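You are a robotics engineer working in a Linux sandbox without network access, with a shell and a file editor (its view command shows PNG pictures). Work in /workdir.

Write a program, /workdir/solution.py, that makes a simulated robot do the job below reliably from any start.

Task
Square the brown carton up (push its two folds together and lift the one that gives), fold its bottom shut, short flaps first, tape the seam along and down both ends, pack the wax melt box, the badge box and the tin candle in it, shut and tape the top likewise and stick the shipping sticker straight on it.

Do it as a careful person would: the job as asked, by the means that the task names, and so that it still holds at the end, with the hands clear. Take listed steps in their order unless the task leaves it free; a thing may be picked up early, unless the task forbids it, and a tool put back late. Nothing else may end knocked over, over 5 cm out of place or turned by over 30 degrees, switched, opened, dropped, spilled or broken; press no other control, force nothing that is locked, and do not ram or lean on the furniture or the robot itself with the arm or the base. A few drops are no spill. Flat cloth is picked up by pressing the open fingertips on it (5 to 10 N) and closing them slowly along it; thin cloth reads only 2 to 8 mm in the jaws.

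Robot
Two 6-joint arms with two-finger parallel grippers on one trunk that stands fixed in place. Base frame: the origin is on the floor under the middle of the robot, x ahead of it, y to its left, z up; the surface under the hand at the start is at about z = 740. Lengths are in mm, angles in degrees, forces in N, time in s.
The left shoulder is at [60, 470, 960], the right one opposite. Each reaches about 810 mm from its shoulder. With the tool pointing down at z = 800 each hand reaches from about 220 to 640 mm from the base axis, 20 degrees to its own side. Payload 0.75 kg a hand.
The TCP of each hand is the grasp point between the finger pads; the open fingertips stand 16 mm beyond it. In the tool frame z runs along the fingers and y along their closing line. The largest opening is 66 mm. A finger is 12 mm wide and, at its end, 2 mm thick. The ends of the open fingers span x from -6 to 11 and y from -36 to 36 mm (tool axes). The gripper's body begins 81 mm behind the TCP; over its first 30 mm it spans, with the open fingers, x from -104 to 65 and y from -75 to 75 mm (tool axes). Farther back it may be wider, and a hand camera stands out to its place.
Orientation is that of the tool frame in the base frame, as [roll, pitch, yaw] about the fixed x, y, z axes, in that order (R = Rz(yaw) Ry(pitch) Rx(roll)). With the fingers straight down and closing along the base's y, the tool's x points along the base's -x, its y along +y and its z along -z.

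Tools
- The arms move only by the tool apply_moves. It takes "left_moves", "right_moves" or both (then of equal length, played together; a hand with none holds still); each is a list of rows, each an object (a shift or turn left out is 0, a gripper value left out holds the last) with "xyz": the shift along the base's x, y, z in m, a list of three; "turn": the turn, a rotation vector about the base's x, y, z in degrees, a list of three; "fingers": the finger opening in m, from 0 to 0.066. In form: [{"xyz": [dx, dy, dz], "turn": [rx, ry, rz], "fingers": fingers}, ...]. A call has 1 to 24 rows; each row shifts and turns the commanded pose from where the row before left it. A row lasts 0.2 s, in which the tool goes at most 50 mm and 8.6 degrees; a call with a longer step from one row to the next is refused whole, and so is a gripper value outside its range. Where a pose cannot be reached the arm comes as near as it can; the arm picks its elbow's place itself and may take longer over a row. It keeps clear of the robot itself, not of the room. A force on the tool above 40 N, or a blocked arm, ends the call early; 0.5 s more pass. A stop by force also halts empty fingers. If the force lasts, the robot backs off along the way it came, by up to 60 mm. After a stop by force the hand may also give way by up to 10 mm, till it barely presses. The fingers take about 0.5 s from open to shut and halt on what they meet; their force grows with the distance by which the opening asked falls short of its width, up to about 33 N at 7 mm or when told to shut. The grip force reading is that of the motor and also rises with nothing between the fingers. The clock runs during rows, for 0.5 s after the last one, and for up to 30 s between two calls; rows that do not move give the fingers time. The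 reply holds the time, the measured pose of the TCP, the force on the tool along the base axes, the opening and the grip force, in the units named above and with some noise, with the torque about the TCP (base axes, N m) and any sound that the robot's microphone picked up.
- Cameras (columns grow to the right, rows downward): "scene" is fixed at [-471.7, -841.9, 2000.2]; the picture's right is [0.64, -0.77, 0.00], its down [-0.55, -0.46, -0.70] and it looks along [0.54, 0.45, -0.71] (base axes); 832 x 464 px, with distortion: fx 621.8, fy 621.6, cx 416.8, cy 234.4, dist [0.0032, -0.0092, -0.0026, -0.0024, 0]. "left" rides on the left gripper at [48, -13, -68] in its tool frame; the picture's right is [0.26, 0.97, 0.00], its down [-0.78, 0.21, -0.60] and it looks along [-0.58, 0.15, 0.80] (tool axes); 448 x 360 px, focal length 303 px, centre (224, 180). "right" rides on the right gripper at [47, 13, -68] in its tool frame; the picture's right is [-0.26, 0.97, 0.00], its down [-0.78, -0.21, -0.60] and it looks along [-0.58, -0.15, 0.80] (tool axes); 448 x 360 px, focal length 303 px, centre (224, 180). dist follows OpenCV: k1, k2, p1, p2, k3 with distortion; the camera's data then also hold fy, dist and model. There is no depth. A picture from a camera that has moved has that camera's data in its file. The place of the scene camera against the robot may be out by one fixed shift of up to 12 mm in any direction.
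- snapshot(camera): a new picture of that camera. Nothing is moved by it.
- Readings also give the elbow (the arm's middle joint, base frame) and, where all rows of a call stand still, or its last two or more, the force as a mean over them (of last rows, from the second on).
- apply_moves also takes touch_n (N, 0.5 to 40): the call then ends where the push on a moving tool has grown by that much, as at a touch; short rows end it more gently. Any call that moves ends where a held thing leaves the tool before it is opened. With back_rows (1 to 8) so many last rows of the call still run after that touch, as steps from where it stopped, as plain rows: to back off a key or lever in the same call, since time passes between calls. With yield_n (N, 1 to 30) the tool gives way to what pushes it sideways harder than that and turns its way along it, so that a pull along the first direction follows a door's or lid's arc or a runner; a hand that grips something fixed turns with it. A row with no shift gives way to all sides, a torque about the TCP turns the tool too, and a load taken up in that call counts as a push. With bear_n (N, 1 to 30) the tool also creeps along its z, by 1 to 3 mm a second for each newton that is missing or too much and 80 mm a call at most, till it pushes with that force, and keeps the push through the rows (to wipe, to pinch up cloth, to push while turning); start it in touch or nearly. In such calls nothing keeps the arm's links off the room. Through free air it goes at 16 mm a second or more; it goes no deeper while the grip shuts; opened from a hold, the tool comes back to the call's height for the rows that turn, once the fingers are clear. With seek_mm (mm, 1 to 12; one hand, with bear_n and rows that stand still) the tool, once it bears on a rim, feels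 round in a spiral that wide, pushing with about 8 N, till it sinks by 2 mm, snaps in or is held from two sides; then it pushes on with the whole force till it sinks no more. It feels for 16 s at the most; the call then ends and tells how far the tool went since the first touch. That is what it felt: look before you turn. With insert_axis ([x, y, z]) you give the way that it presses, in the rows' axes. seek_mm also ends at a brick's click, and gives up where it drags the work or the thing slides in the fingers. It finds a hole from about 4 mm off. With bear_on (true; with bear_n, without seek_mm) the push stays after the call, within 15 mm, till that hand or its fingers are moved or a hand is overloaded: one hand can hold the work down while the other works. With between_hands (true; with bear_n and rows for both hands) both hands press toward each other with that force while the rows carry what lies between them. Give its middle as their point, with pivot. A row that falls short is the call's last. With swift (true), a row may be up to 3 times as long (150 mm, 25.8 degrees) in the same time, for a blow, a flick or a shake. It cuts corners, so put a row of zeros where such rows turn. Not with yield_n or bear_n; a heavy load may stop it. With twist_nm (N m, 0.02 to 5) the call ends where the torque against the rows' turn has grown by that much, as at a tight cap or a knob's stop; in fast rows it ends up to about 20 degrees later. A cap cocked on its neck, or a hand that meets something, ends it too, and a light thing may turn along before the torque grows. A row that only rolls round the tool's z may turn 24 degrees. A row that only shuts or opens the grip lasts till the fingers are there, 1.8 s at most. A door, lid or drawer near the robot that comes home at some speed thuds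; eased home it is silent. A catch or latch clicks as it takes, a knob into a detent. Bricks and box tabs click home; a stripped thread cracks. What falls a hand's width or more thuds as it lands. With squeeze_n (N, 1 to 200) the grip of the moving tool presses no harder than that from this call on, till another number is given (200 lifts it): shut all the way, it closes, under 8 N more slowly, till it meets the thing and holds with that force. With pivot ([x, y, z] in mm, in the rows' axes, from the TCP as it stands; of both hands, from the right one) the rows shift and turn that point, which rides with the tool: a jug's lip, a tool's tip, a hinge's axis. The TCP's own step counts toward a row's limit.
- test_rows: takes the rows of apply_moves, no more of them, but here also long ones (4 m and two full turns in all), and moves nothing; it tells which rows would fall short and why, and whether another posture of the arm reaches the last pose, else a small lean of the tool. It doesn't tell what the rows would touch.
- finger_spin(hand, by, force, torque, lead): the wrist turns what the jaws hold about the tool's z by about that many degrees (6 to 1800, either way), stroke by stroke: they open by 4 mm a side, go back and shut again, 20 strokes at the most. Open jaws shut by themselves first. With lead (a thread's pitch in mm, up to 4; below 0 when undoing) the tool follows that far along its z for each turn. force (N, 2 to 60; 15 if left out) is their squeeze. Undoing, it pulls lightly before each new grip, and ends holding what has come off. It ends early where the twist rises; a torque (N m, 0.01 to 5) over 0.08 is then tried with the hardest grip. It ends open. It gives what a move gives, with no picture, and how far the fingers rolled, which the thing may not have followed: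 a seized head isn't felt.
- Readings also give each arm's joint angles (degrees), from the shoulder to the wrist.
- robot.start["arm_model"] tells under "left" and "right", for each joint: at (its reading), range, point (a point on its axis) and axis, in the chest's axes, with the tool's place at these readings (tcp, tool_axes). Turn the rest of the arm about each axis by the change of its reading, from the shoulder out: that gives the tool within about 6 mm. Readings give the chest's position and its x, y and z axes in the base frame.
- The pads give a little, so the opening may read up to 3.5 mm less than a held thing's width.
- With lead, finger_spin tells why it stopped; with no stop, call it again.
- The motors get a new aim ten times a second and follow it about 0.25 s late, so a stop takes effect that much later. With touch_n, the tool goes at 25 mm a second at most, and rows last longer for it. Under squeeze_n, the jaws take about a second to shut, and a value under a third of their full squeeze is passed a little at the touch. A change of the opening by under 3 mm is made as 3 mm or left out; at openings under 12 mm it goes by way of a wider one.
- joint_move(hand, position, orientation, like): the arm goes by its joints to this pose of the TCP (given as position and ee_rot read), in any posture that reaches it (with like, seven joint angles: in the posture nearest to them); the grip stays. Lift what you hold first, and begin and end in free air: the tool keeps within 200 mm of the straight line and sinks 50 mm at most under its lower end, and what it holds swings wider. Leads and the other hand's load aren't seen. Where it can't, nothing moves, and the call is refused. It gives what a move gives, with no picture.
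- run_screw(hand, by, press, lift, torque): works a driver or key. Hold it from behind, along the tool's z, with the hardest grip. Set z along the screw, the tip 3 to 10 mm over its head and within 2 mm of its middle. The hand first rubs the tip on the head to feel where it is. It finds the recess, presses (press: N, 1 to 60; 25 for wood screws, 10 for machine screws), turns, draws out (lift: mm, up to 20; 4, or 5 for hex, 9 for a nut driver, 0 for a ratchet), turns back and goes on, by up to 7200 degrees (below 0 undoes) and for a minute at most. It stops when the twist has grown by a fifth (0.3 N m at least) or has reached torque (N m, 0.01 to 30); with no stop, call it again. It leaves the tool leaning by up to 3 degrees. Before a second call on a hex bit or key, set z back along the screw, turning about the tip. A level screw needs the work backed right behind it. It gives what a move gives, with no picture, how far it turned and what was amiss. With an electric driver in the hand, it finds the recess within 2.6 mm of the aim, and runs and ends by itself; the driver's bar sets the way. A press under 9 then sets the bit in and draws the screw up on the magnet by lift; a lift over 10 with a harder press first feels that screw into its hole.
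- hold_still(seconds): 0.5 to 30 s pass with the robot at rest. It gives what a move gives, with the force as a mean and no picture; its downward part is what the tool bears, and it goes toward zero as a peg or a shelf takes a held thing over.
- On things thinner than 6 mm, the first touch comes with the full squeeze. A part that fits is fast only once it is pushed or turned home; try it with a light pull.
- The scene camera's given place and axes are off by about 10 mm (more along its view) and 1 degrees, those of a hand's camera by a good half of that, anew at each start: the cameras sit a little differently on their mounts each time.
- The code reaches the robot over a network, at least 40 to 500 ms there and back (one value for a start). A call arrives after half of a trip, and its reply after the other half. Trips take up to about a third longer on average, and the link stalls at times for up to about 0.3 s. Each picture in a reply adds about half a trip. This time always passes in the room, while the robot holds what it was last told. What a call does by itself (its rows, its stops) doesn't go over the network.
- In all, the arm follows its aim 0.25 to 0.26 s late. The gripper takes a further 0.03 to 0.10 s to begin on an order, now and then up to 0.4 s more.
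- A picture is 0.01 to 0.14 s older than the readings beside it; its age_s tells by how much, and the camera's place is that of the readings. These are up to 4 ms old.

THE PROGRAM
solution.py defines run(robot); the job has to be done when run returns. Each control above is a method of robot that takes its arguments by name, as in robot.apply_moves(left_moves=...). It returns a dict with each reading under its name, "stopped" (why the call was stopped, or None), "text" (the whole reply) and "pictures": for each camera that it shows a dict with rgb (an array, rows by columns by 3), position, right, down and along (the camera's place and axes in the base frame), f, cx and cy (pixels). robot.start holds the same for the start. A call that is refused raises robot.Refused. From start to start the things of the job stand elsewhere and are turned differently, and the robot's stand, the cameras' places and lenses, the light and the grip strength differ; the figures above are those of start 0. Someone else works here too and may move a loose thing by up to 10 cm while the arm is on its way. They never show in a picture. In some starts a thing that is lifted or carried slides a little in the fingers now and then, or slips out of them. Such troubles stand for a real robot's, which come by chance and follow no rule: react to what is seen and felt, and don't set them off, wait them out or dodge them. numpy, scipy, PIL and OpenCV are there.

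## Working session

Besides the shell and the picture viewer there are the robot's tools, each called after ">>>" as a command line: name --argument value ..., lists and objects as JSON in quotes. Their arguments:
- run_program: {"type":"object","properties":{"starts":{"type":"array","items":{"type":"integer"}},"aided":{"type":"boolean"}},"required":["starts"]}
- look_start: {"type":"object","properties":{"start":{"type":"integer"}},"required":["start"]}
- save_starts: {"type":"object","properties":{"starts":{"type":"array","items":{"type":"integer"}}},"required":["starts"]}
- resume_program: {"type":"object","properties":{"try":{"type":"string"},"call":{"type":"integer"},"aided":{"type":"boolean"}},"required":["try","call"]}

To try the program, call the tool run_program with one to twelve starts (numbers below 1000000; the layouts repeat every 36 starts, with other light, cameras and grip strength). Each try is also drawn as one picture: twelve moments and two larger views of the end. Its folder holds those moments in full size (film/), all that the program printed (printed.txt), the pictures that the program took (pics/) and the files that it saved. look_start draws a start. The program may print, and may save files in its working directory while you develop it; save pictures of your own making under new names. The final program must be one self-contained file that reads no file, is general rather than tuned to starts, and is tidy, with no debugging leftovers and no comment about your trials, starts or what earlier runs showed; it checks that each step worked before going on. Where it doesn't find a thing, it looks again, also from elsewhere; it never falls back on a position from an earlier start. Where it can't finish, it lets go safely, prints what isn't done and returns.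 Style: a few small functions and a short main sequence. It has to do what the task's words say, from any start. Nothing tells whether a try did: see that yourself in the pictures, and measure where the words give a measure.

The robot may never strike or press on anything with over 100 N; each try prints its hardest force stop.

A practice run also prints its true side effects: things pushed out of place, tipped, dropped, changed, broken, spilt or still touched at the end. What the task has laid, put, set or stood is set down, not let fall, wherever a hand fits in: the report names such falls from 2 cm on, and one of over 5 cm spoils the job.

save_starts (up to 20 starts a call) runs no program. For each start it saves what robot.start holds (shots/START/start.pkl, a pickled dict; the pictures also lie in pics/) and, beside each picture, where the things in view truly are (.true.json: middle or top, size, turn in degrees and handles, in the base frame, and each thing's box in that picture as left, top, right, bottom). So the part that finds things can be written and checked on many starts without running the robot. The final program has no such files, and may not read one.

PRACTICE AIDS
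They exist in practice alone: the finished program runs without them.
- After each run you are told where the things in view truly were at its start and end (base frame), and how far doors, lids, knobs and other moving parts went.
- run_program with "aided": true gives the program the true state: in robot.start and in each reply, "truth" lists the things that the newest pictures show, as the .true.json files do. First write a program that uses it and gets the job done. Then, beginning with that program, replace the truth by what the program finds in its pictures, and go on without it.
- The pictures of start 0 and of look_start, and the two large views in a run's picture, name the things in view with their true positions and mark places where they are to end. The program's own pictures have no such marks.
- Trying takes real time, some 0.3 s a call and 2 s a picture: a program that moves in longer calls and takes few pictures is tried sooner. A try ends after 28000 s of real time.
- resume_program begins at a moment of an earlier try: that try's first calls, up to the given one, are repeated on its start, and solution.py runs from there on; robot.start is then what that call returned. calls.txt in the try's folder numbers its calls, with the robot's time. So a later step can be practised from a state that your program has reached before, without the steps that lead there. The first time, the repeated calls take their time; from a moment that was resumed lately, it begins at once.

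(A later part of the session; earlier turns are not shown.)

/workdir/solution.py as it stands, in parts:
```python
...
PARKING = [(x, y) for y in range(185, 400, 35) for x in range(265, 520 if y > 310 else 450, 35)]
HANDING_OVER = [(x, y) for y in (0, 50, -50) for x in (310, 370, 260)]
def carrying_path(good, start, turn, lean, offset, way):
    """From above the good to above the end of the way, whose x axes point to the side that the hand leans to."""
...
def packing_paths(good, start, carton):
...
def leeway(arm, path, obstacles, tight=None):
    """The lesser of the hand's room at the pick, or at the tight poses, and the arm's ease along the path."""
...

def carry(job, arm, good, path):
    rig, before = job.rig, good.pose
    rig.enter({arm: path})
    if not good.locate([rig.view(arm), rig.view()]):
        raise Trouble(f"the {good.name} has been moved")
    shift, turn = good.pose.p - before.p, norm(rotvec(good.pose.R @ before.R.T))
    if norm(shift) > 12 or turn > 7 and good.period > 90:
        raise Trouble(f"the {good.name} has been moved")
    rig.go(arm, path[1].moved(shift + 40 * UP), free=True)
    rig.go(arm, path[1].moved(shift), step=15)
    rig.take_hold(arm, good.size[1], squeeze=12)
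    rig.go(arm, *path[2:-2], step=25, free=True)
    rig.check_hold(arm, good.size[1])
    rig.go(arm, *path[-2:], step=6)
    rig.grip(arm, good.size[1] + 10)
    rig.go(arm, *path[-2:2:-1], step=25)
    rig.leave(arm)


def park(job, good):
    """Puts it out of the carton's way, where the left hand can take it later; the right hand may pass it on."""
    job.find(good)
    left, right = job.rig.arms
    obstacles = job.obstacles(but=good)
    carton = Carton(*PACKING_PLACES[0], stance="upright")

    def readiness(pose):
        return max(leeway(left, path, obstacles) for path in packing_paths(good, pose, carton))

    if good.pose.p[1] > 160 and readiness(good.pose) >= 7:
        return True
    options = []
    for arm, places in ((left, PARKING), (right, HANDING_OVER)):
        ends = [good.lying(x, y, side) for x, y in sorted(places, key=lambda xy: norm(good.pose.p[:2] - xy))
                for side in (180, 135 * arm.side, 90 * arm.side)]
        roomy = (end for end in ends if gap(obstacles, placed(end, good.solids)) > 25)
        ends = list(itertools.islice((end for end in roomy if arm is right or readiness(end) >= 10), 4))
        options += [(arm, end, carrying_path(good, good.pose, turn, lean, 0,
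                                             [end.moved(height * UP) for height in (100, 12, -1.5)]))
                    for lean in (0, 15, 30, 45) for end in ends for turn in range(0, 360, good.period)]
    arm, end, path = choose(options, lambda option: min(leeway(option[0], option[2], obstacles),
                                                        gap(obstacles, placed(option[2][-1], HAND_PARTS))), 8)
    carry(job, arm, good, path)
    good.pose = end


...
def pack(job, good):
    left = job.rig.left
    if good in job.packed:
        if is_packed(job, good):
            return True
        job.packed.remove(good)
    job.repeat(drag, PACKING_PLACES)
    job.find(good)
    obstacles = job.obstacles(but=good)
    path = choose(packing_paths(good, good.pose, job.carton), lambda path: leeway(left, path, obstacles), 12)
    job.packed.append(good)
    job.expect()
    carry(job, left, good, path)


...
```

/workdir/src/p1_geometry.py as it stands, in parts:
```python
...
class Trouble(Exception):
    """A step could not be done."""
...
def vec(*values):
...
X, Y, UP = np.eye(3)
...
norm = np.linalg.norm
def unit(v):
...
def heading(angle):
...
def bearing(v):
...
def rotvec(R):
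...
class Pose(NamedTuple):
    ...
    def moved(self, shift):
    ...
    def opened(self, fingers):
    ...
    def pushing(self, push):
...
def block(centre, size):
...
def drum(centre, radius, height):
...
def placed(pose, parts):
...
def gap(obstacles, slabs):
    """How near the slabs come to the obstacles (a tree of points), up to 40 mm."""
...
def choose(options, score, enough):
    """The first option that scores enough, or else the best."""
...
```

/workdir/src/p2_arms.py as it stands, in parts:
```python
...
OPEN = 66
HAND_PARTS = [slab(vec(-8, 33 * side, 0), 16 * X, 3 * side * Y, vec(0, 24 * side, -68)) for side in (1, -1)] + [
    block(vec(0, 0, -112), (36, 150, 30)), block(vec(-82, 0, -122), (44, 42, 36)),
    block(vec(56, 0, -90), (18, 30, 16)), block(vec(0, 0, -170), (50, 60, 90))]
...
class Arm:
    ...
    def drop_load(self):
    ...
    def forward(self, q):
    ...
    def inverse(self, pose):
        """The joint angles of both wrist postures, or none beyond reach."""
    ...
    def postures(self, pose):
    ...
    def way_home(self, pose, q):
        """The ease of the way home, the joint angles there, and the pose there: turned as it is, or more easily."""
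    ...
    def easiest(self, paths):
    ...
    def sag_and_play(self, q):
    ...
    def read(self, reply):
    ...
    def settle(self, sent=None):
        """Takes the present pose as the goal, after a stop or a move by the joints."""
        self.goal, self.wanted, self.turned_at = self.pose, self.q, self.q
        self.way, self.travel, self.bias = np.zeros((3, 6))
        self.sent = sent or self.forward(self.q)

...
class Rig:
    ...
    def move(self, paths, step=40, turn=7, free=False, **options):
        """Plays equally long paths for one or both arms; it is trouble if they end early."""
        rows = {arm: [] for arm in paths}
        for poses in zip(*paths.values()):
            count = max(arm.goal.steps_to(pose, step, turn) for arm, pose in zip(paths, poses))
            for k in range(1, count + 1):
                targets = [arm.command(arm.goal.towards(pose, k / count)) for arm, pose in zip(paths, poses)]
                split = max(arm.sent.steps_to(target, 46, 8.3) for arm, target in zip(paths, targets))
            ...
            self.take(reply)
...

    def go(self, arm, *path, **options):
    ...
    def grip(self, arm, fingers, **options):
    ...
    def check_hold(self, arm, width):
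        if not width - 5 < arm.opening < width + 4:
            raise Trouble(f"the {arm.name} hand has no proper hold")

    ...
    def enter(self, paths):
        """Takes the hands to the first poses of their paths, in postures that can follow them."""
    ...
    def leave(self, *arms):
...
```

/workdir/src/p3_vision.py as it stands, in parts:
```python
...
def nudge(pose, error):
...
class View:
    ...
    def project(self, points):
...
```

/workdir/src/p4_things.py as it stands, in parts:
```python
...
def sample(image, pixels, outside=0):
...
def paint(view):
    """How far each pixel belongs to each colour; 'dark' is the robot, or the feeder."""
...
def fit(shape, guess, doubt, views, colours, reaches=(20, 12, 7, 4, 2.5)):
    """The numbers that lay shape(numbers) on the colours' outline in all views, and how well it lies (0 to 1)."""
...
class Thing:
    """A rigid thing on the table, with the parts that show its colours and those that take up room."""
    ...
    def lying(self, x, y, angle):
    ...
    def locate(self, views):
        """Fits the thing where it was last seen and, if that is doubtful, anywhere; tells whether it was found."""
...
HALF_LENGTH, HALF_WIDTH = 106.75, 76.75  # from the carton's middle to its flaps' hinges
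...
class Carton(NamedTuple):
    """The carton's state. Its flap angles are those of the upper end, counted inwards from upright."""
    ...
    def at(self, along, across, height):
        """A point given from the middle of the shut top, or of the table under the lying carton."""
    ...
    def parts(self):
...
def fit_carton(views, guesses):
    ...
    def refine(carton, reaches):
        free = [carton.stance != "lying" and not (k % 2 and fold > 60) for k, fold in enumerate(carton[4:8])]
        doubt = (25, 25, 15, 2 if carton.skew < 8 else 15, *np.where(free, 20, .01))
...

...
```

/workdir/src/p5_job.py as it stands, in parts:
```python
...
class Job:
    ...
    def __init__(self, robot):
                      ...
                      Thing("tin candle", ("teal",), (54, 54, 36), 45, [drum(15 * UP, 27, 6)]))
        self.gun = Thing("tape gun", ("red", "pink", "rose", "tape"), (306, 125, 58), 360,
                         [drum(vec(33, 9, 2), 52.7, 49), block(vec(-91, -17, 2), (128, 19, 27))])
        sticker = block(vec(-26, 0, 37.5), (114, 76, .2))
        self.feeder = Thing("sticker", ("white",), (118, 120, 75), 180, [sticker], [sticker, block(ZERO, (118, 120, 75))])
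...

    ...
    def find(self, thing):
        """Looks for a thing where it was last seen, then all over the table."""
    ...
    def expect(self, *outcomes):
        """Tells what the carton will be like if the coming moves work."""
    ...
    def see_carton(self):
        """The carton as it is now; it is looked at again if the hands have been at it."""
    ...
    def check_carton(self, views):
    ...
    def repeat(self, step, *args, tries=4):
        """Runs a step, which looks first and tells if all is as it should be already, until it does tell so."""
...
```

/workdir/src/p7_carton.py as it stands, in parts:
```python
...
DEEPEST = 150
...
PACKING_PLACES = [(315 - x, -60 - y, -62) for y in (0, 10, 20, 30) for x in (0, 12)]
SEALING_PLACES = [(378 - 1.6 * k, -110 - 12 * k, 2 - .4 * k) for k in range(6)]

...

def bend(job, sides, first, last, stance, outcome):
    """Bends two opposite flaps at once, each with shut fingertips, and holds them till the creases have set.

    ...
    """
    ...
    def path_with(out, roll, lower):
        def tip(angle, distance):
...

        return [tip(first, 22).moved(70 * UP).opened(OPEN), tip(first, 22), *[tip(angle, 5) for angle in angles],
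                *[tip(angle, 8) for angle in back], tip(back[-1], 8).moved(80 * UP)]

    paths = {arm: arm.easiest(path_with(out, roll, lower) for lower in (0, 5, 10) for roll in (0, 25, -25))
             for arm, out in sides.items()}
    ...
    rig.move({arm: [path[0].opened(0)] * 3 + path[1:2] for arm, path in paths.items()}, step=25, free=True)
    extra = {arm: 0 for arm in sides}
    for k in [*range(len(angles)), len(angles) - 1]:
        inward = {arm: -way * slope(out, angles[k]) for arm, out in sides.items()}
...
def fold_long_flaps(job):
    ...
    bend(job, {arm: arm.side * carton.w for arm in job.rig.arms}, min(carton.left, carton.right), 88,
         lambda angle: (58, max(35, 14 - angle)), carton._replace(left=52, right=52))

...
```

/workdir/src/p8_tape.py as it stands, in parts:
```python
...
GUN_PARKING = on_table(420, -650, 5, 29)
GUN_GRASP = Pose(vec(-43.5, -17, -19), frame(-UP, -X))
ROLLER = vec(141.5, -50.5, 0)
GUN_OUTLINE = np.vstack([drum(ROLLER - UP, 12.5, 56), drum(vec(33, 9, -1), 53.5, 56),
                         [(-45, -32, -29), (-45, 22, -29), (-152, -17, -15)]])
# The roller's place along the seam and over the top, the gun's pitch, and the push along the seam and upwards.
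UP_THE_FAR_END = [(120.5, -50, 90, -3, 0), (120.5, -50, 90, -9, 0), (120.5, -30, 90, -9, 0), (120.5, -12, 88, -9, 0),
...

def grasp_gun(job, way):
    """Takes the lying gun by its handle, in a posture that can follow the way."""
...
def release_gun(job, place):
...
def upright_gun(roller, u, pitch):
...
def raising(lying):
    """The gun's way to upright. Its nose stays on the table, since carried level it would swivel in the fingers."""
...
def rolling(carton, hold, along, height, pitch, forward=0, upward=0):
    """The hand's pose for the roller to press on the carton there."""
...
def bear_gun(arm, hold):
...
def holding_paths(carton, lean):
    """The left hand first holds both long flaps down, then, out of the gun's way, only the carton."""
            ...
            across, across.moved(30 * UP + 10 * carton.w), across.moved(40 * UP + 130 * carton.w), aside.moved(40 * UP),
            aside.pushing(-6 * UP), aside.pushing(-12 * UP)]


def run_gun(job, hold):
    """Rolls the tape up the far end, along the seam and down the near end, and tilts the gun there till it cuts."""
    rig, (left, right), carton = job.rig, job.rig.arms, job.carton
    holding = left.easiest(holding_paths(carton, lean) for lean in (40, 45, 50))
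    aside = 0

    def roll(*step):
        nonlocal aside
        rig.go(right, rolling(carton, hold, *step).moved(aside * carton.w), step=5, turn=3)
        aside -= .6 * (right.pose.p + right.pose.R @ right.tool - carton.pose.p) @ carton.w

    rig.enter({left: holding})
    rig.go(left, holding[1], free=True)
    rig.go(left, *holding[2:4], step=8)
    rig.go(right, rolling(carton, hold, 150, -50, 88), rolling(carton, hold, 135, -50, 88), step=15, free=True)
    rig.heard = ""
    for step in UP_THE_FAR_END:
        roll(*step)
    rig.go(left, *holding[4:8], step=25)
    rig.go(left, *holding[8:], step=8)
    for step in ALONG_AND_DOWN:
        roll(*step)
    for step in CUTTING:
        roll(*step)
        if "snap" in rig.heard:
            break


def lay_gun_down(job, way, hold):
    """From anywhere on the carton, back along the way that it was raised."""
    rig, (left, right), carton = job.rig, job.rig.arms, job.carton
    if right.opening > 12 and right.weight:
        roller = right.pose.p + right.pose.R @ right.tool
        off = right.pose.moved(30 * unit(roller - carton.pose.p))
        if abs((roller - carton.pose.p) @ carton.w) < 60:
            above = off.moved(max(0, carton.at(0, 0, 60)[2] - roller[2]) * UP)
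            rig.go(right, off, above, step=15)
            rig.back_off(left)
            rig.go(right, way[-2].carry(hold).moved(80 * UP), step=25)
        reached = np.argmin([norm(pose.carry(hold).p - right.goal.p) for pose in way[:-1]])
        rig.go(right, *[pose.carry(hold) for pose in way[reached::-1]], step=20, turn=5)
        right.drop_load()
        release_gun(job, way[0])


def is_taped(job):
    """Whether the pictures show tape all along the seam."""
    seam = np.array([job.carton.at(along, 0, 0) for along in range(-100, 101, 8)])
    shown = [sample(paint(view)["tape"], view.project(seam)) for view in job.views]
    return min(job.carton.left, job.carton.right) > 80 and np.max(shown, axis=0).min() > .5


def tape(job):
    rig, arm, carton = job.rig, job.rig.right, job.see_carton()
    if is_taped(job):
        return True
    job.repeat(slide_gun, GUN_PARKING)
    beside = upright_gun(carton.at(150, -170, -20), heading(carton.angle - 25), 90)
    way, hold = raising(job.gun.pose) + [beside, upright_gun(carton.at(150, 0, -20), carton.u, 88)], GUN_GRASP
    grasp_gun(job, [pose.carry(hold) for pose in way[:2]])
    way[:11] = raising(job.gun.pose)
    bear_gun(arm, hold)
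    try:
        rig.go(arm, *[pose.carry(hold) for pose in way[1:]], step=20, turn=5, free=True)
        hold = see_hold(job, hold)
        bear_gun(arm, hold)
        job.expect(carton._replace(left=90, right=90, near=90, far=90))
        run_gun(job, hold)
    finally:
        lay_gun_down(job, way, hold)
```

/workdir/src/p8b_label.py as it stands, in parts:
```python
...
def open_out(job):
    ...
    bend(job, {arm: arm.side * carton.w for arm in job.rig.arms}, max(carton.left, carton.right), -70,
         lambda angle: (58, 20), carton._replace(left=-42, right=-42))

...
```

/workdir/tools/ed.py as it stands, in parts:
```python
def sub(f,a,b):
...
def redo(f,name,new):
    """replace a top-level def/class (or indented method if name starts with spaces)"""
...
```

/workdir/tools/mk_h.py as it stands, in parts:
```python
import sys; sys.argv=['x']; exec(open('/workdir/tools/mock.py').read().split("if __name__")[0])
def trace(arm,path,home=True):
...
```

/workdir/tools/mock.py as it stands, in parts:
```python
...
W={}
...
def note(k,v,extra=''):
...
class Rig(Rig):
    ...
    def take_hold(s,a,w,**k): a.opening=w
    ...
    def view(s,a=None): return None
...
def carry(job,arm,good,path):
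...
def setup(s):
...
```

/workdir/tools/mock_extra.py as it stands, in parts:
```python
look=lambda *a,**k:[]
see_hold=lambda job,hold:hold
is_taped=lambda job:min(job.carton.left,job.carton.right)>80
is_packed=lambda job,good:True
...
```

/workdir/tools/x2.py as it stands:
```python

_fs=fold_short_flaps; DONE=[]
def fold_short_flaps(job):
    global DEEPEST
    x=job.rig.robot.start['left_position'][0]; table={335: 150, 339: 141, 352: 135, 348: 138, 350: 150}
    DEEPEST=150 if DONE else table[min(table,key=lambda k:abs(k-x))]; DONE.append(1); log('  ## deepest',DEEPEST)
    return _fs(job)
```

```bash
cd /workdir
cat > /tmp/e.py <<'E'
exec(open('/workdir/tools/ed.py').read())
# arms
sub('p2',"self.sent = sent or self.forward(self.q)","self.sent = sent or self.forward(self.q - self.sag_and_play(self.q)[0])")
sub('p2','''        rows = {arm: [] for arm in paths}
''','''        rows = {arm: [] for arm in paths}
        if not all(arm.postures(pose) for arm, path in paths.items() for pose in path):
            raise Trouble("a place is out of reach")
''')
sub('p2',"if not width - 5 < arm.opening < width + 4:","if not width - 5 < arm.opening < max(width + 4, 13):")
redo('p2','    back_off','''
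    def strive(self, arm, *path, **options):
        """Goes on along the path whatever stops it on the way."""
        for pose in path:
            try:
                self.go(arm, pose, **options)
            except Trouble:
                arm.settle()

    def retrace(self, arm, path):
        """Goes back along the path to its first pose, to put down what the hand holds."""
        reached = np.argmin([norm(pose.p - arm.goal.p) for pose in path])
        self.strive(arm, *[pose.opened(None) for pose in path[reached::-1]], step=20, turn=5)

    def back_off(self, *arms):
        """Lets go and takes the hands home from wherever they are."""
        for arm in arms:
            arm.drop_load()
            if norm(arm.pose.p - arm.home) > 150:
                here = arm.pose.opened(min(arm.opening + 28, OPEN))
                back = here.moved(-60 * here.R[:, 2])
                self.strive(arm, here, here, back, back.moved(40 * UP), step=20)
            self.strive(arm, *[arm.way_home(arm.pose, arm.q)[2]] * 2, step=25)
''')
# gun model
sub('p5','''        self.gun = Thing("tape gun", ("red", "pink", "rose", "tape"), (306, 125, 58), 360,
                         [drum(vec(33, 9, 2), 52.7, 49), block(vec(-91, -17, 2), (128, 19, 27))])
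''','''        self.gun = Thing("tape gun", ("red",), (306, 125, 58), 360, [drum(vec(33, 9, 25), 35.5, 2), GUN_HANDLE])
''')
sub('p8',"ROLLER = vec(141.5, -50.5, 0)\n","GUN_HANDLE = block(vec(-91, -17, 2), (128, 19, 27))\nROLLER = vec(141.5, -50.5, 0)\n")
sub('p4',"not (k % 2 and fold > 60)","fold < (80, 60)[k % 2]")
# taping
s=open('/workdir/src/p8_tape.py').read()
a=s.index("# The roller's place along"); b=s.index("def grasp_gun")
s=s[:a]+'''ON_THE_END, END_PRESSURE = 120.5, 5
# The roller's height over the top, and the gun's pitch.
UP_THE_FAR_END = [(-50, 83), (-36, 81), (-22, 79), (-10, 77), (-1, 75)]
DOWN_THE_NEAR_END = [(-11, 35), (-22, 35), (-33, 35), (-44, 35), (-53, 35)]
# The roller's place along the seam and over the top, the gun's pitch, and the push along the seam and upwards.
ONTO_THE_TOP = [(120.5, 7, 72, -5, -1), (114, 15, 68, -1.5, -.5), (102, 15, 66, 0, 0), (98, 13, 66, 0, -7),
                (90, 13, 66, 0, -11), (76, 13, 66, 0, -11), (62, 13, 66, 0, -11)]
ALONG_THE_SEAM = [(40, 13, 60, 0, -11), (10, 13, 54, 0, -11), (-20, 13, 48, 0, -11), (-50, 13, 42, 0, -11),
                  (-80, 13, 38, 0, -11), (-95, 13, 37, 0, -11), (-106, 13, 36, 0, -11), (-117, 12, 35, 0, -6),
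                  (-127, 6, 35, 0, -1), (-127, -6, 35, 1, 0)]


'''+s[b:]
open('/workdir/src/p8_tape.py','w').write(s)
redo('p8','see_hold','''
def end_pressure(arm, direction):
    """How hard the roller presses that way, by the torque about the fingers' axis."""
    R = arm.pose.R
    own = np.cross(R @ arm.centre, -arm.weight * UP)
    return (1000 * arm.torque - own) @ R[:, 2] / (np.cross(R @ arm.tool, -direction) @ R[:, 2])


def see_hold(job, hold):
    """Measures how the gun has swivelled in the fingers, and makes sure that the carton has stayed."""
    rig, gun = job.rig, job.rig.right.pose.carry(hold.inverse())
    views = look(rig, rig.left, job.carton.at(-70, 110, 240), gun.p) + [rig.view()]
    errors, quality = fit(lambda n: placed(nudge(gun, n), [GUN_HANDLE]), np.zeros(6), (2, 1, 3, 2, 5, 1), views,
                          job.gun.colours)
    job.check_carton(views[-1:])
    return nudge(gun, errors).inverse().carry(rig.right.pose) if quality > .4 else hold
''')
sub('p8',"aside.pushing(-6 * UP), aside.pushing(-12 * UP)]","aside.pushing(-8 * UP), aside.pushing(-15 * UP)]")
redo('p8','run_gun','''
def run_gun(job, hold):
    """Rolls the tape up the far end, along the seam and down the near end, and tilts the gun there till it cuts."""
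    rig, (left, right), carton = job.rig, job.rig.arms, job.carton
    holding = left.easiest(holding_paths(carton, lean) for lean in (40, 45, 50))
    aside = 0

    def roll(*step):
        nonlocal aside
        rig.go(right, rolling(carton, hold, *step).moved(aside * carton.w), step=5, turn=3)
        aside -= .6 * (right.pose.p + right.pose.R @ right.tool - carton.pose.p) @ carton.w

    def roll_on_end(steps, inward):
        push = 4
        for height, pitch in steps:
            for _ in range(5):
                roll(-inward * ON_THE_END, height, pitch, inward * push)
                missing = END_PRESSURE - end_pressure(right, inward * carton.u)
                push = np.clip(push + min(missing, 3), 2, 18)
                if missing < .8:
                    break
        return push

    rig.enter({left: holding})
    rig.go(left, holding[1], free=True)
    rig.go(left, *holding[2:4], step=8)
    rig.go(right, rolling(carton, hold, 140, -50, 83), rolling(carton, hold, 130, -50, 83), step=15, free=True)
    rig.heard = ""
    roll_on_end(UP_THE_FAR_END, -1)
    for step in ONTO_THE_TOP:
        roll(*step)
    rig.go(left, *holding[4:8], step=25)
    rig.go(left, *holding[8:], step=8)
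    for step in ALONG_THE_SEAM:
        roll(*step)
    push = roll_on_end(DOWN_THE_NEAR_END, 1)
    rig.heard = ""
    for pitch in range(39, 68, 4):
        if "snap" not in rig.heard:
            roll(-ON_THE_END, -51, pitch, .5 * push)
''')
redo('p8','lay_gun_down','''
def lay_gun_down(job, way, hold):
    """From anywhere on the carton, back along the way that it was raised."""
    rig, (left, right), carton = job.rig, job.rig.arms, job.carton
    if right.opening < 12:
        return
    roller = right.pose.p + right.pose.R @ right.tool
    if abs((roller - carton.pose.p) @ carton.w) < 60:
        off = right.pose.moved(20 * unit(roller - carton.pose.p))
        rig.strive(right, off, off.moved(max(0, carton.at(0, 0, 60)[2] - roller[2]) * UP), step=15)
        rig.back_off(left)
        rig.strive(right, way[-1].carry(hold).moved(80 * UP), step=25)
    rig.retrace(right, [pose.carry(hold) for pose in way])
    right.drop_load()
    release_gun(job, way[0])
''')
redo('p8','is_taped','''
def is_taped(job):
    """Whether the pictures show tape all along the seam and down the near end."""
    carton = job.carton
    seam = np.array([carton.at(along, 0, 0) for along in range(-98, 99, 14)]
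                    + [carton.at(-HALF_LENGTH - 2, 0, -down) for down in (16, 30, 44)])
    shown = np.array([sample(paint(view)["tape"], view.project(seam)) for view in job.views])
    return min(carton.left, carton.right) > 80 and shown.max(0).min() > .5 and shown[-1, -3:].min() > .5
''')
redo('p8','tape','''
def tape(job):
    rig, arm, carton = job.rig, job.rig.right, job.see_carton()
    if is_taped(job):
        return True
    job.repeat(slide_gun, GUN_PARKING)
    grasp_gun(job, [pose.carry(GUN_GRASP) for pose in raising(job.gun.pose)[:2]])
    way, hold = raising(job.gun.pose) + [upright_gun(carton.at(150, -170, -20), heading(carton.angle - 25), 83)], GUN_GRASP
    bear_gun(arm, hold)
    try:
        rig.go(arm, *[pose.carry(hold) for pose in way[1:]], rolling(carton, hold, 140, -20, 83), step=20, turn=5, free=True)
        hold = see_hold(job, hold)
        bear_gun(arm, hold)
        job.expect(carton._replace(left=90, right=90, near=90, far=90))
        run_gun(job, hold)
    finally:
        lay_gun_down(job, way, hold)
''')
# flaps
sub('p7',"SEALING_PLACES = [(378 - 1.6 * k, -110 - 12 * k, 2 - .4 * k) for k in range(6)]","SEALING_PLACES = [(372 - k, -110 - 12 * k, -3) for k in range(6)]")
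sub('p7',"def bend(job, sides, first, last, stance, outcome):","def bend(job, sides, first, last, stance, rolls, outcome):")
sub('p7',"return [tip(first, 22).moved(70 * UP).opened(OPEN), tip(first, 22), ","return [tip(first, 26).moved(70 * UP).opened(OPEN), tip(first, 26), ")
sub('p7',"for lower in (0, 5, 10) for roll in (0, 25, -25))","for lower in (0, 5, 10) for roll in rolls)")
sub('p7','''    extra = {arm: 0 for arm in sides}
''','''    if max(norm(arm.lag) for arm in sides) > 9:
        raise Trouble("a hand has landed on the carton")
    extra = {arm: 0 for arm in sides}
''')
redo('p7','fold_short_flaps','''
def fold_short_flaps(job):
    """They go well past level, to spring back to about level; the hands are rolled to fit between the long flaps."""
    carton = job.see_carton()
    bend(job, {job.rig.left: -carton.u, job.rig.right: carton.u}, 0, DEEPEST,
         lambda angle: (np.interp(angle, (40, 80), (55, 42)), np.interp(angle, (70, 140), (35, 6))), (50, -50),
         carton._replace(near=88, far=88))
    return True
''')
sub('p7',"lambda angle: (58, max(35, 14 - angle)), carton","lambda angle: (58, max(35, 14 - angle)), (0, 25, -25), carton")
sub('p8b',"lambda angle: (58, 20), carton","lambda angle: (58, 20), (0, 25, -25), carton")
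E
python3 /tmp/e.py; cat >> tools/mock_extra.py <<'E'
end_pressure=lambda a,d:5
_bend=bend
def bend(job,sides,first,last,*a):
    if last<100: return _bend(job,sides,first,last,*a)
    P=job.carton.parts(); tree=cKDTree(np.vstack([p[0]+np.array(list(itertools.product(np.linspace(0,1,70),np.linspace(0,1,25),(0,1))))@(p[[4,2,1]]-p[0]) for p in (P[1],P[7])])); mv=job.rig.move
    def move(paths,**k):
        for arm,path in paths.items():
            for p in path:
                H=np.vstack([h[0]+np.array(list(itertools.product(*[np.linspace(0,1,14)]*3)))@(h[[4,2,1]]-h[0]) for h in placed(p,HAND_PARTS[2:])])
                note(('short '+job.carton.stance,arm.name[0],'rail'),tree.query(H,distance_upper_bound=40)[0].min())
        mv(paths,**k)
    job.rig.move=move; _bend(job,sides,first,last,*a); job.rig.move=mv
E
python3 tools/mock.py 0 -v | tr -s ' ' | tr -d '.' | grep -v "feeder\|platform"
```

```text
0 4s 
 slide_gun r ease 31 (([ 402, -622, 753]), ([-24, 26, 115, 0, 39, -25])) 
 park l ease 21 (([265, 290, 760]), ([ 41, 13, 138, 0, 29, -4])) 
 slide_flat r ease 27 (([ 355, -310, 756]), ([ 28, 21, 124, 0, 35, 28])) 
 square_up l ease 9 (([375, -91, 754]), ([ 53, 54, 71, 51, 31, -166])) 
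 square_up r ease 35 (([ 375, -211, 855]), ([ 27, 13, 118, 38, 43, -0])) 
 stand_on_end l ease 14 (([264, -57, 992]), ([ 76, 13, 103, -65, 22, 7])) 
 fold_short_flaps l ease 10 (([253, 57, 895]), ([ 66, 6, 121, -7, 18, 140])) 
 fold_short_flaps r ease 20 (([ 350, -127, 811]), ([ 47, 28, 96, 7, 54, 155])) 
 short inverted l rail 13 
 short inverted r rail 13 
 drag r ease 17 (([ 236, -178, 898]), ([ 45, -12, 154, 113, 25, -12])) 
 shut_flaps l ease 21 (([ 375, -52, 1053]), ([ 51, 34, 46, 23, 74, 137])) 
 shut_flaps r ease 28 (([ 371, -129, 852]), ([ 36, 18, 114, 50, 36, 90])) 
 tape r ease 6 (([114, -77, 973]), ([ 76, 4, 156, 169, 71, -51])) 
 tape l ease 21 (([339, 22, 890]), ([ 66, 20, 104, -46, 29, 69])) 
 turn_over place [ 330 -130 2] 0 
 shift place [ 330 -130 2] 0 
 turn_over l ease 19 (([327, -50, 791]), ([ 50, 51, 103, -45, -58, 19])) 
 turn_over r ease 13 (([ 333, -210, 866]), ([ 10, 28, 134, -86, -76, -162])) 
 open_out l ease 16 (([328, -79, 972]), ([ 61, 42, 41, 9, 79, 152])) 
 open_out r ease 38 (([ 335, -259, 868]), ([ 26, 3, 126, 26, 46, 97])) 
 pack l ease 18 (([327, -82, 764]), ([64, 52, 62, -1, 47, 3])) 
 twist 1 0 
 label l ease 17 (([329, -78, 850]), ([ 81, 53, 64, -67, 68, 19])) 
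 label r ease 29 (([332, -78, 850]), ([ 48, 20, 106, 26, 37, 123]))
```

```bash
cd /workdir; cat > /tmp/e.py <<'E'
exec(open('/workdir/tools/ed.py').read())
redo('p6','carry','''
def carry(job, arm, good, path):
    rig, before = job.rig, good.pose
    rig.enter({arm: path})
    if not good.locate([rig.view(arm), rig.view()]):
        raise Trouble(f"the {good.name} has been moved")
    shift, turn = good.pose.p - before.p, norm(rotvec(good.pose.R @ before.R.T))
    if norm(shift) > 12 or turn > 7 and good.period > 90:
        raise Trouble(f"the {good.name} has been moved")
    rig.go(arm, path[1].moved(shift + 40 * UP), free=True)
    rig.go(arm, path[1].moved(shift), step=15)
    rig.take_hold(arm, good.size[1], squeeze=12)
    try:
        rig.go(arm, *path[2:-2], step=25, free=True)
        rig.check_hold(arm, good.size[1])
    except Trouble:
        if arm.opening > 15:
            rig.retrace(arm, path[1:-2])
        raise
    rig.strive(arm, *path[-2:], step=6)
    rig.grip(arm, good.size[1] + 10)
    rig.go(arm, *path[-2:2:-1], step=25)
    rig.leave(arm)


def parking_ways(job, good, obstacles):
    """The left hand parks the good; or else the right hand passes it on, or one of them first brings it nearer."""
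    left, right = job.rig.arms

    def way(arm, end, turn, lean):
        return arm, end, carrying_path(good, good.pose, turn, lean, 0, [end.moved(z * UP) for z in (100, 12, -1.5)])

    def roomy(end):
        return gap(obstacles, placed(end, good.solids)) > 25

    for arm, places in ((left, PARKING), (right, HANDING_OVER)):
        ends = [good.lying(x, y, side) for x, y in sorted(places, key=lambda xy: norm(good.pose.p[:2] - xy))
                for side in (180, 135 * arm.side, 90 * arm.side)]
        fitting = (end for end in ends if roomy(end) and (arm is right or readiness(job, good, end, obstacles) >= 10))
        ends = list(itertools.islice(fitting, 4))
        yield from (way(arm, end, turn, lean) for lean in (0, 15, 30, 45) for end in ends for turn in range(0, 360, good.period))
    for skew, arm, distance in itertools.product((0, 20, -20), (left, right), (120, 80, 170)):
        x, y, _ = good.pose.p + distance * heading(bearing(arm.shoulder - good.pose.p))
        for turn, lean in itertools.product(range(skew, 340, good.period), (15, 30, 45, 60)):
            end = good.lying(x, y, bearing(good.pose.R[:, 0]) + turn)
            if x > 240 and roomy(end):
                yield way(arm, end, turn, lean)


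def readiness(job, good, pose, obstacles):
    carton = Carton(*PACKING_PLACES[0], stance="upright")
    return max(leeway(job.rig.left, path, obstacles) for path in packing_paths(good, pose, carton))
''')
redo('p6','park','''
def park(job, good):
    """Puts it out of the carton's way, where the left hand can take it later."""
    job.find(good)
    obstacles = job.obstacles(but=good)
    if good.pose.p[1] > (160 if job.carton.stance == "lying" else 0) and readiness(job, good, good.pose, obstacles) >= 7:
        return True
    arm, end, path = choose(parking_ways(job, good, obstacles), lambda way: leeway(way[0], way[2], obstacles, way[2][1::4]), 8)
    carry(job, arm, good, path)
    good.pose = end
''')
sub('p6','''    job.repeat(drag, PACKING_PLACES)
    job.find(good)
''','''    job.repeat(drag, PACKING_PLACES)
    job.repeat(park, good)
''')
E
python3 /tmp/e.py; cat > tools/mock_far.py <<'E'
import sys; sys.argv=['x']+sys.argv[1:]; __name__='m'
exec(open('/workdir/tools/mock.py').read())
rng=np.random.default_rng(int(sys.argv[1])); n=bad=0
for s in range(int(sys.argv[1]),36,2):
  for k in range(3):
    job=setup(s); g=job.goods[k]
    for _ in range(50):
        p=g.pose.p+rng.uniform(60,100)*heading(rng.uniform(0,360)); pose=g.lying(*p[:2],bearing(g.pose.R[:,0])+rng.uniform(-30,30))
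        if p[0]>220 and p[1]<430 and gap(job.obstacles(g),placed(pose,g.solids))>8: break
    g.pose=pose; W.clear(); t=time.time(); n+=1
    try: job.repeat(park,g); r='ok'
    except Exception as e: r=str(e); bad+=1
    low=[(k,v[0]) for k,v in W.items() if k[2]=='ease' and v[0]<2]
    if r!='ok' or low or time.time()-t>6: print(s,g.name,pose.p[:2],round(bearing(pose.R[:,0])),r,low,'%.0fs'%(time.time()-t))
print(n,bad)
E
(python3 tools/mock_far.py 0 > /tmp/a.txt 2>&1 & python3 tools/mock_far.py 1 > /tmp/b.txt 2>&1; wait); cat /tmp/a.txt /tmp/b.txt | cut -c1-200; time tools/mockall | cut -c1-150 | grep -v "place\|twist" | grep -v '^[0-9]* [0-9]*s $'
```

```text
22 wax melt box [588. -55.] -166 the left arm cannot follow its path [] 1s
54 1
54 0
 label l platform 9 [299 -76 858]
 label l platform 9 [299 -76 858]
 park l feeder 7 
 label l platform 9 [299 -76 858]
 open_out l ease 1 (([ 328, -139, 972]), ([ 62, 52, 26, 13, 75, 154])) 
 label l platform 6 [270 289 823]
 label l platform 9 [299 -76 858]
 label l platform 9 [299 -76 858]
 label l platform 9 [299 -76 858]
 label l platform 9 [299 -76 858]
 park l platform 1 [231 -15 758] 
 square_up l ease 0 (([ 340, -176, 744]), ([ 62, 70, 37, 24, 43, -132])) 
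 label l platform 8 [ 295 -116 858]
 label l platform 9 [300 -56 858]
 label l platform 9 [299 -76 858]
 label l platform 9 [299 -76 858]
 park l feeder 9 
 label l platform 9 [299 -76 858]
 label l platform 8 [297 -92 858]
 label l platform 9 [299 -76 858]
 label l platform 9 [299 -76 858]
 label l platform 9 [299 -76 858]
 label l platform 9 [299 -76 858]
 label l platform 9 [299 -76 858]
 label l platform 9 [299 -76 858]
 label l platform 9 [298 -80 858]
 label l platform 9 [299 -76 858]
 label l platform 9 [299 -76 858]
 park r feeder 4 
 label l platform 9 [299 -76 858]
 park l feeder 9 
 label l platform 9 [300 -56 858]
 label l platform 9 [299 -76 858]
 label l platform 9 [299 -76 858]
 pack l feeder 5 
 label l platform 9 [299 -76 858]
 label l platform 9 [299 -76 858]
 slide_flat r ease 2 (([426, -3, 831]), ([ 52, 62, 27, 0, 90, -36])) 
 label l platform 9 [299 -76 858]
 label l platform 9 [299 -76 858]
 label l platform 9 [299 -76 858]
 label l platform 9 [299 -76 858]
 label l platform 9 [299 -76 858]
 label l platform 9 [299 -76 858]
real	2m34.855s
user	5m0.075s
sys	0m0.247s
```

```bash
cd /workdir; for s in 0 3 24; do W=130 tools/st 081_start$s stand '.' | sed -n '4,12p' | cut -c1-135; done
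```

```text
## [163] check_carton lying 368.9 -207.0 -88.0 96.2 flaps 0 0 0 0 q 0.89 | true 368.3 -205.8 818.6 az -88.2 uz -0.00 vz -0.00 th 9
[164] stand_on_end l 232.0 -134.1 911.7 e -0.1 -0.8 1.7 F 0 -1 2 P 0 0 0  op 59.4 q 82 35 96 -118 40 68
[165] stand_on_end l 264.3 -171.3 892.6 e -1.3 3.0 -2.4 F -1 4 1 P 0 0 0  op 41.4 q 79 44 83 -117 36 63
[166] take_hold l 265.4 -176.2 907.9 e -0.2 -1.9 12.8 F 0 2 8 P 0 0 0  op 4.8 q 79 43 82 -117 36 60
[167] stand_on_end l 404.4 -50.3 985.9 e 1.2 3.0 -2.1 F 4 -4 -1 P 0 0 0  op 2.5 q 51 25 80 29 31 -25
[168] stand_on_end l 404.3 -52.0 970.9 e 1.1 1.3 3.9 F -1 2 4 P 0 0 0  op 2.5 q 51 26 82 33 28 -29
[169] stand_on_end l 403.0 -52.4 966.4 e -0.1 0.9 -0.6 F 0 -1 1 P 0 0 0  op 28.3 q 51 26 82 33 27 -28
[170] stand_on_end l 402.3 -48.5 1024.5 e -0.9 4.8 -2.5 F 1 0 -2 P 0 0 0  op 28.3 q 51 23 76 25 36 -19
[171] leave l 334.5 220.3 1029.7 e -5.5 0.3 -0.3 F 3 -1 1 P 0 0 0  op 66.1 q 23 -19 128 54 45 -64
## [220] check_carton lying 367.9 -200.4 -90.4 91.0 flaps 0 0 0 0 q 0.77 | true 368.2 -202.0 818.8 az -89.9 uz 0.00 vz -0.00 th 91
[221] stand_on_end l 232.8 -129.5 910.5 e -2.0 -0.9 0.3 F 0 -1 0 P 0 0 0  op 59.9 q 82 34 99 -127 40 71
[222] stand_on_end l 272.2 -170.1 895.6 e 5.4 0.7 0.3 F -2 3 1 P 0 0 0  op 39.6 q 79 43 85 -125 34 66
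[223] take_hold l 274.2 -173.4 906.7 e 7.4 -2.6 11.5 F 1 1 6 P 0 0 0  op 4.1 q 78 42 84 -126 35 64
[224] stand_on_end l 409.2 -52.9 988.1 e 4.8 2.6 0.1 F 2 -4 -2 P 0 0 0  op 2.2 q 51 25 80 27 30 -27
[225] stand_on_end l 408.3 -53.5 968.0 e 3.9 2.1 1.0 F 0 -1 0 P 0 0 0  op 2.2 q 51 26 82 31 27 -31
[226] stand_on_end l 408.6 -53.3 966.7 e 4.2 2.2 -0.3 F -2 2 1 P 0 0 0  op 28.5 q 51 26 82 31 27 -30
[227] stand_on_end l 408.5 -53.2 1028.7 e 4.1 2.3 1.7 F 1 -1 -3 P 0 0 0  op 28.5 q 51 24 75 23 37 -22
[228] leave l 340.5 221.2 1033.4 e 0.5 1.2 3.4 F 2 -1 0 P 0 0 0  op 65.9 q 23 -19 127 53 46 -68
## [240] check_carton lying 383.2 -212.7 -94.6 99.1 flaps 0 0 0 0 q 0.67 | true 379.5 -201.9 818.3 az -90.9 uz 0.00 vz -0.00 th 93
[241] stand_on_end l 244.2 -133.7 912.8 e -0.6 -1.8 2.6 F 1 0 1 P 0 0 0  op 61.6 q 83 35 97 -127 37 70
[242] stand_on_end l 275.8 -171.7 893.3 e -1.2 2.3 -2.0 F -1 5 1 P 0 0 0  op 41.7 q 79 43 85 -126 32 65
[243] take_hold l 276.9 -175.0 901.1 e -0.0 -1.0 5.9 F -1 1 7 P 0 0 0  op 5.6 q 79 43 84 -127 33 64
[244] stand_on_end l 408.6 -51.7 987.0 e 3.9 4.4 -1.0 F 4 -5 -1 P 0 0 0  op 2.5 q 53 24 82 24 27 -25
[245] stand_on_end l 408.1 -53.4 967.5 e 3.4 2.6 0.5 F 2 -1 5 P 0 0 0  op 2.5 q 53 26 84 29 24 -31
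[246] stand_on_end l 407.7 -53.5 967.5 e 2.9 2.5 0.5 F 0 0 -1 P 0 0 0  op 28.3 q 53 26 84 29 24 -31
[247] stand_on_end l 406.1 -51.2 1023.7 e 1.3 4.8 -3.3 F 0 0 -2 P 0 0 0  op 28.3 q 53 22 77 21 33 -21
[248] leave l 336.7 222.1 1032.0 e -3.3 2.1 2.0 F 2 -2 -1 P 0 0 0  op 66.1 q 24 -21 129 50 44 -66
```

```bash
cd /workdir; grep -h "^====" runs/080_start0/log.txt runs/079_start13/log.txt runs/081_start16/log.txt | cut -c1-70; ls -la --time-style=full-iso runs/081_start*/log.txt runs/081_start*/v0[01]*scene.png | awk '{print $7,$9}' | cut -c1-8,19-; tools/bd
```

```text
==== erect call 99 real 0 sim 160.5
==== stand call 218 real 545 sim 331.2
==== short_flaps call 235 real 635 sim 358.8
==== long_flaps call 261 real 811 sim 407.5
==== FAILED Traceback (most recent call last):
==== find_everything call 0 real 0 sim 0.0
==== clear_the_bench call 42 real 150 sim 51.9
==== erect call 126 real 518 sim 201.6
==== stand call 345 real 1411 sim 516.5
==== FAILED Traceback (most recent call last):
==== find_everything call 0 real 0 sim 0.0
==== clear_the_bench call 42 real 145 sim 53.1
==== erect call 84 real 354 sim 137.5
==== stand call 156 real 673 sim 245.5
==== FAILED Traceback (most recent call last):
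17:05:43 runs/081_start0/log.txt
16:38:14 runs/081_start0/v005_scene.png
16:59:50 runs/081_start16/log.txt
16:38:53 runs/081_start16/v005_scene.png
17:27:31 runs/081_start24/log.txt
16:38:58 runs/081_start24/v005_scene.png
16:39:35 runs/081_start24/v018_scene.png
17:37:24 runs/081_start3/log.txt
16:38:12 runs/081_start3/v005_scene.png
16:44:10 runs/081_start33/log.txt
16:38:11 runs/081_start33/v005_scene.png
16:44:11 runs/081_start8/log.txt
16:38:13 runs/081_start8/v005_scene.png
```

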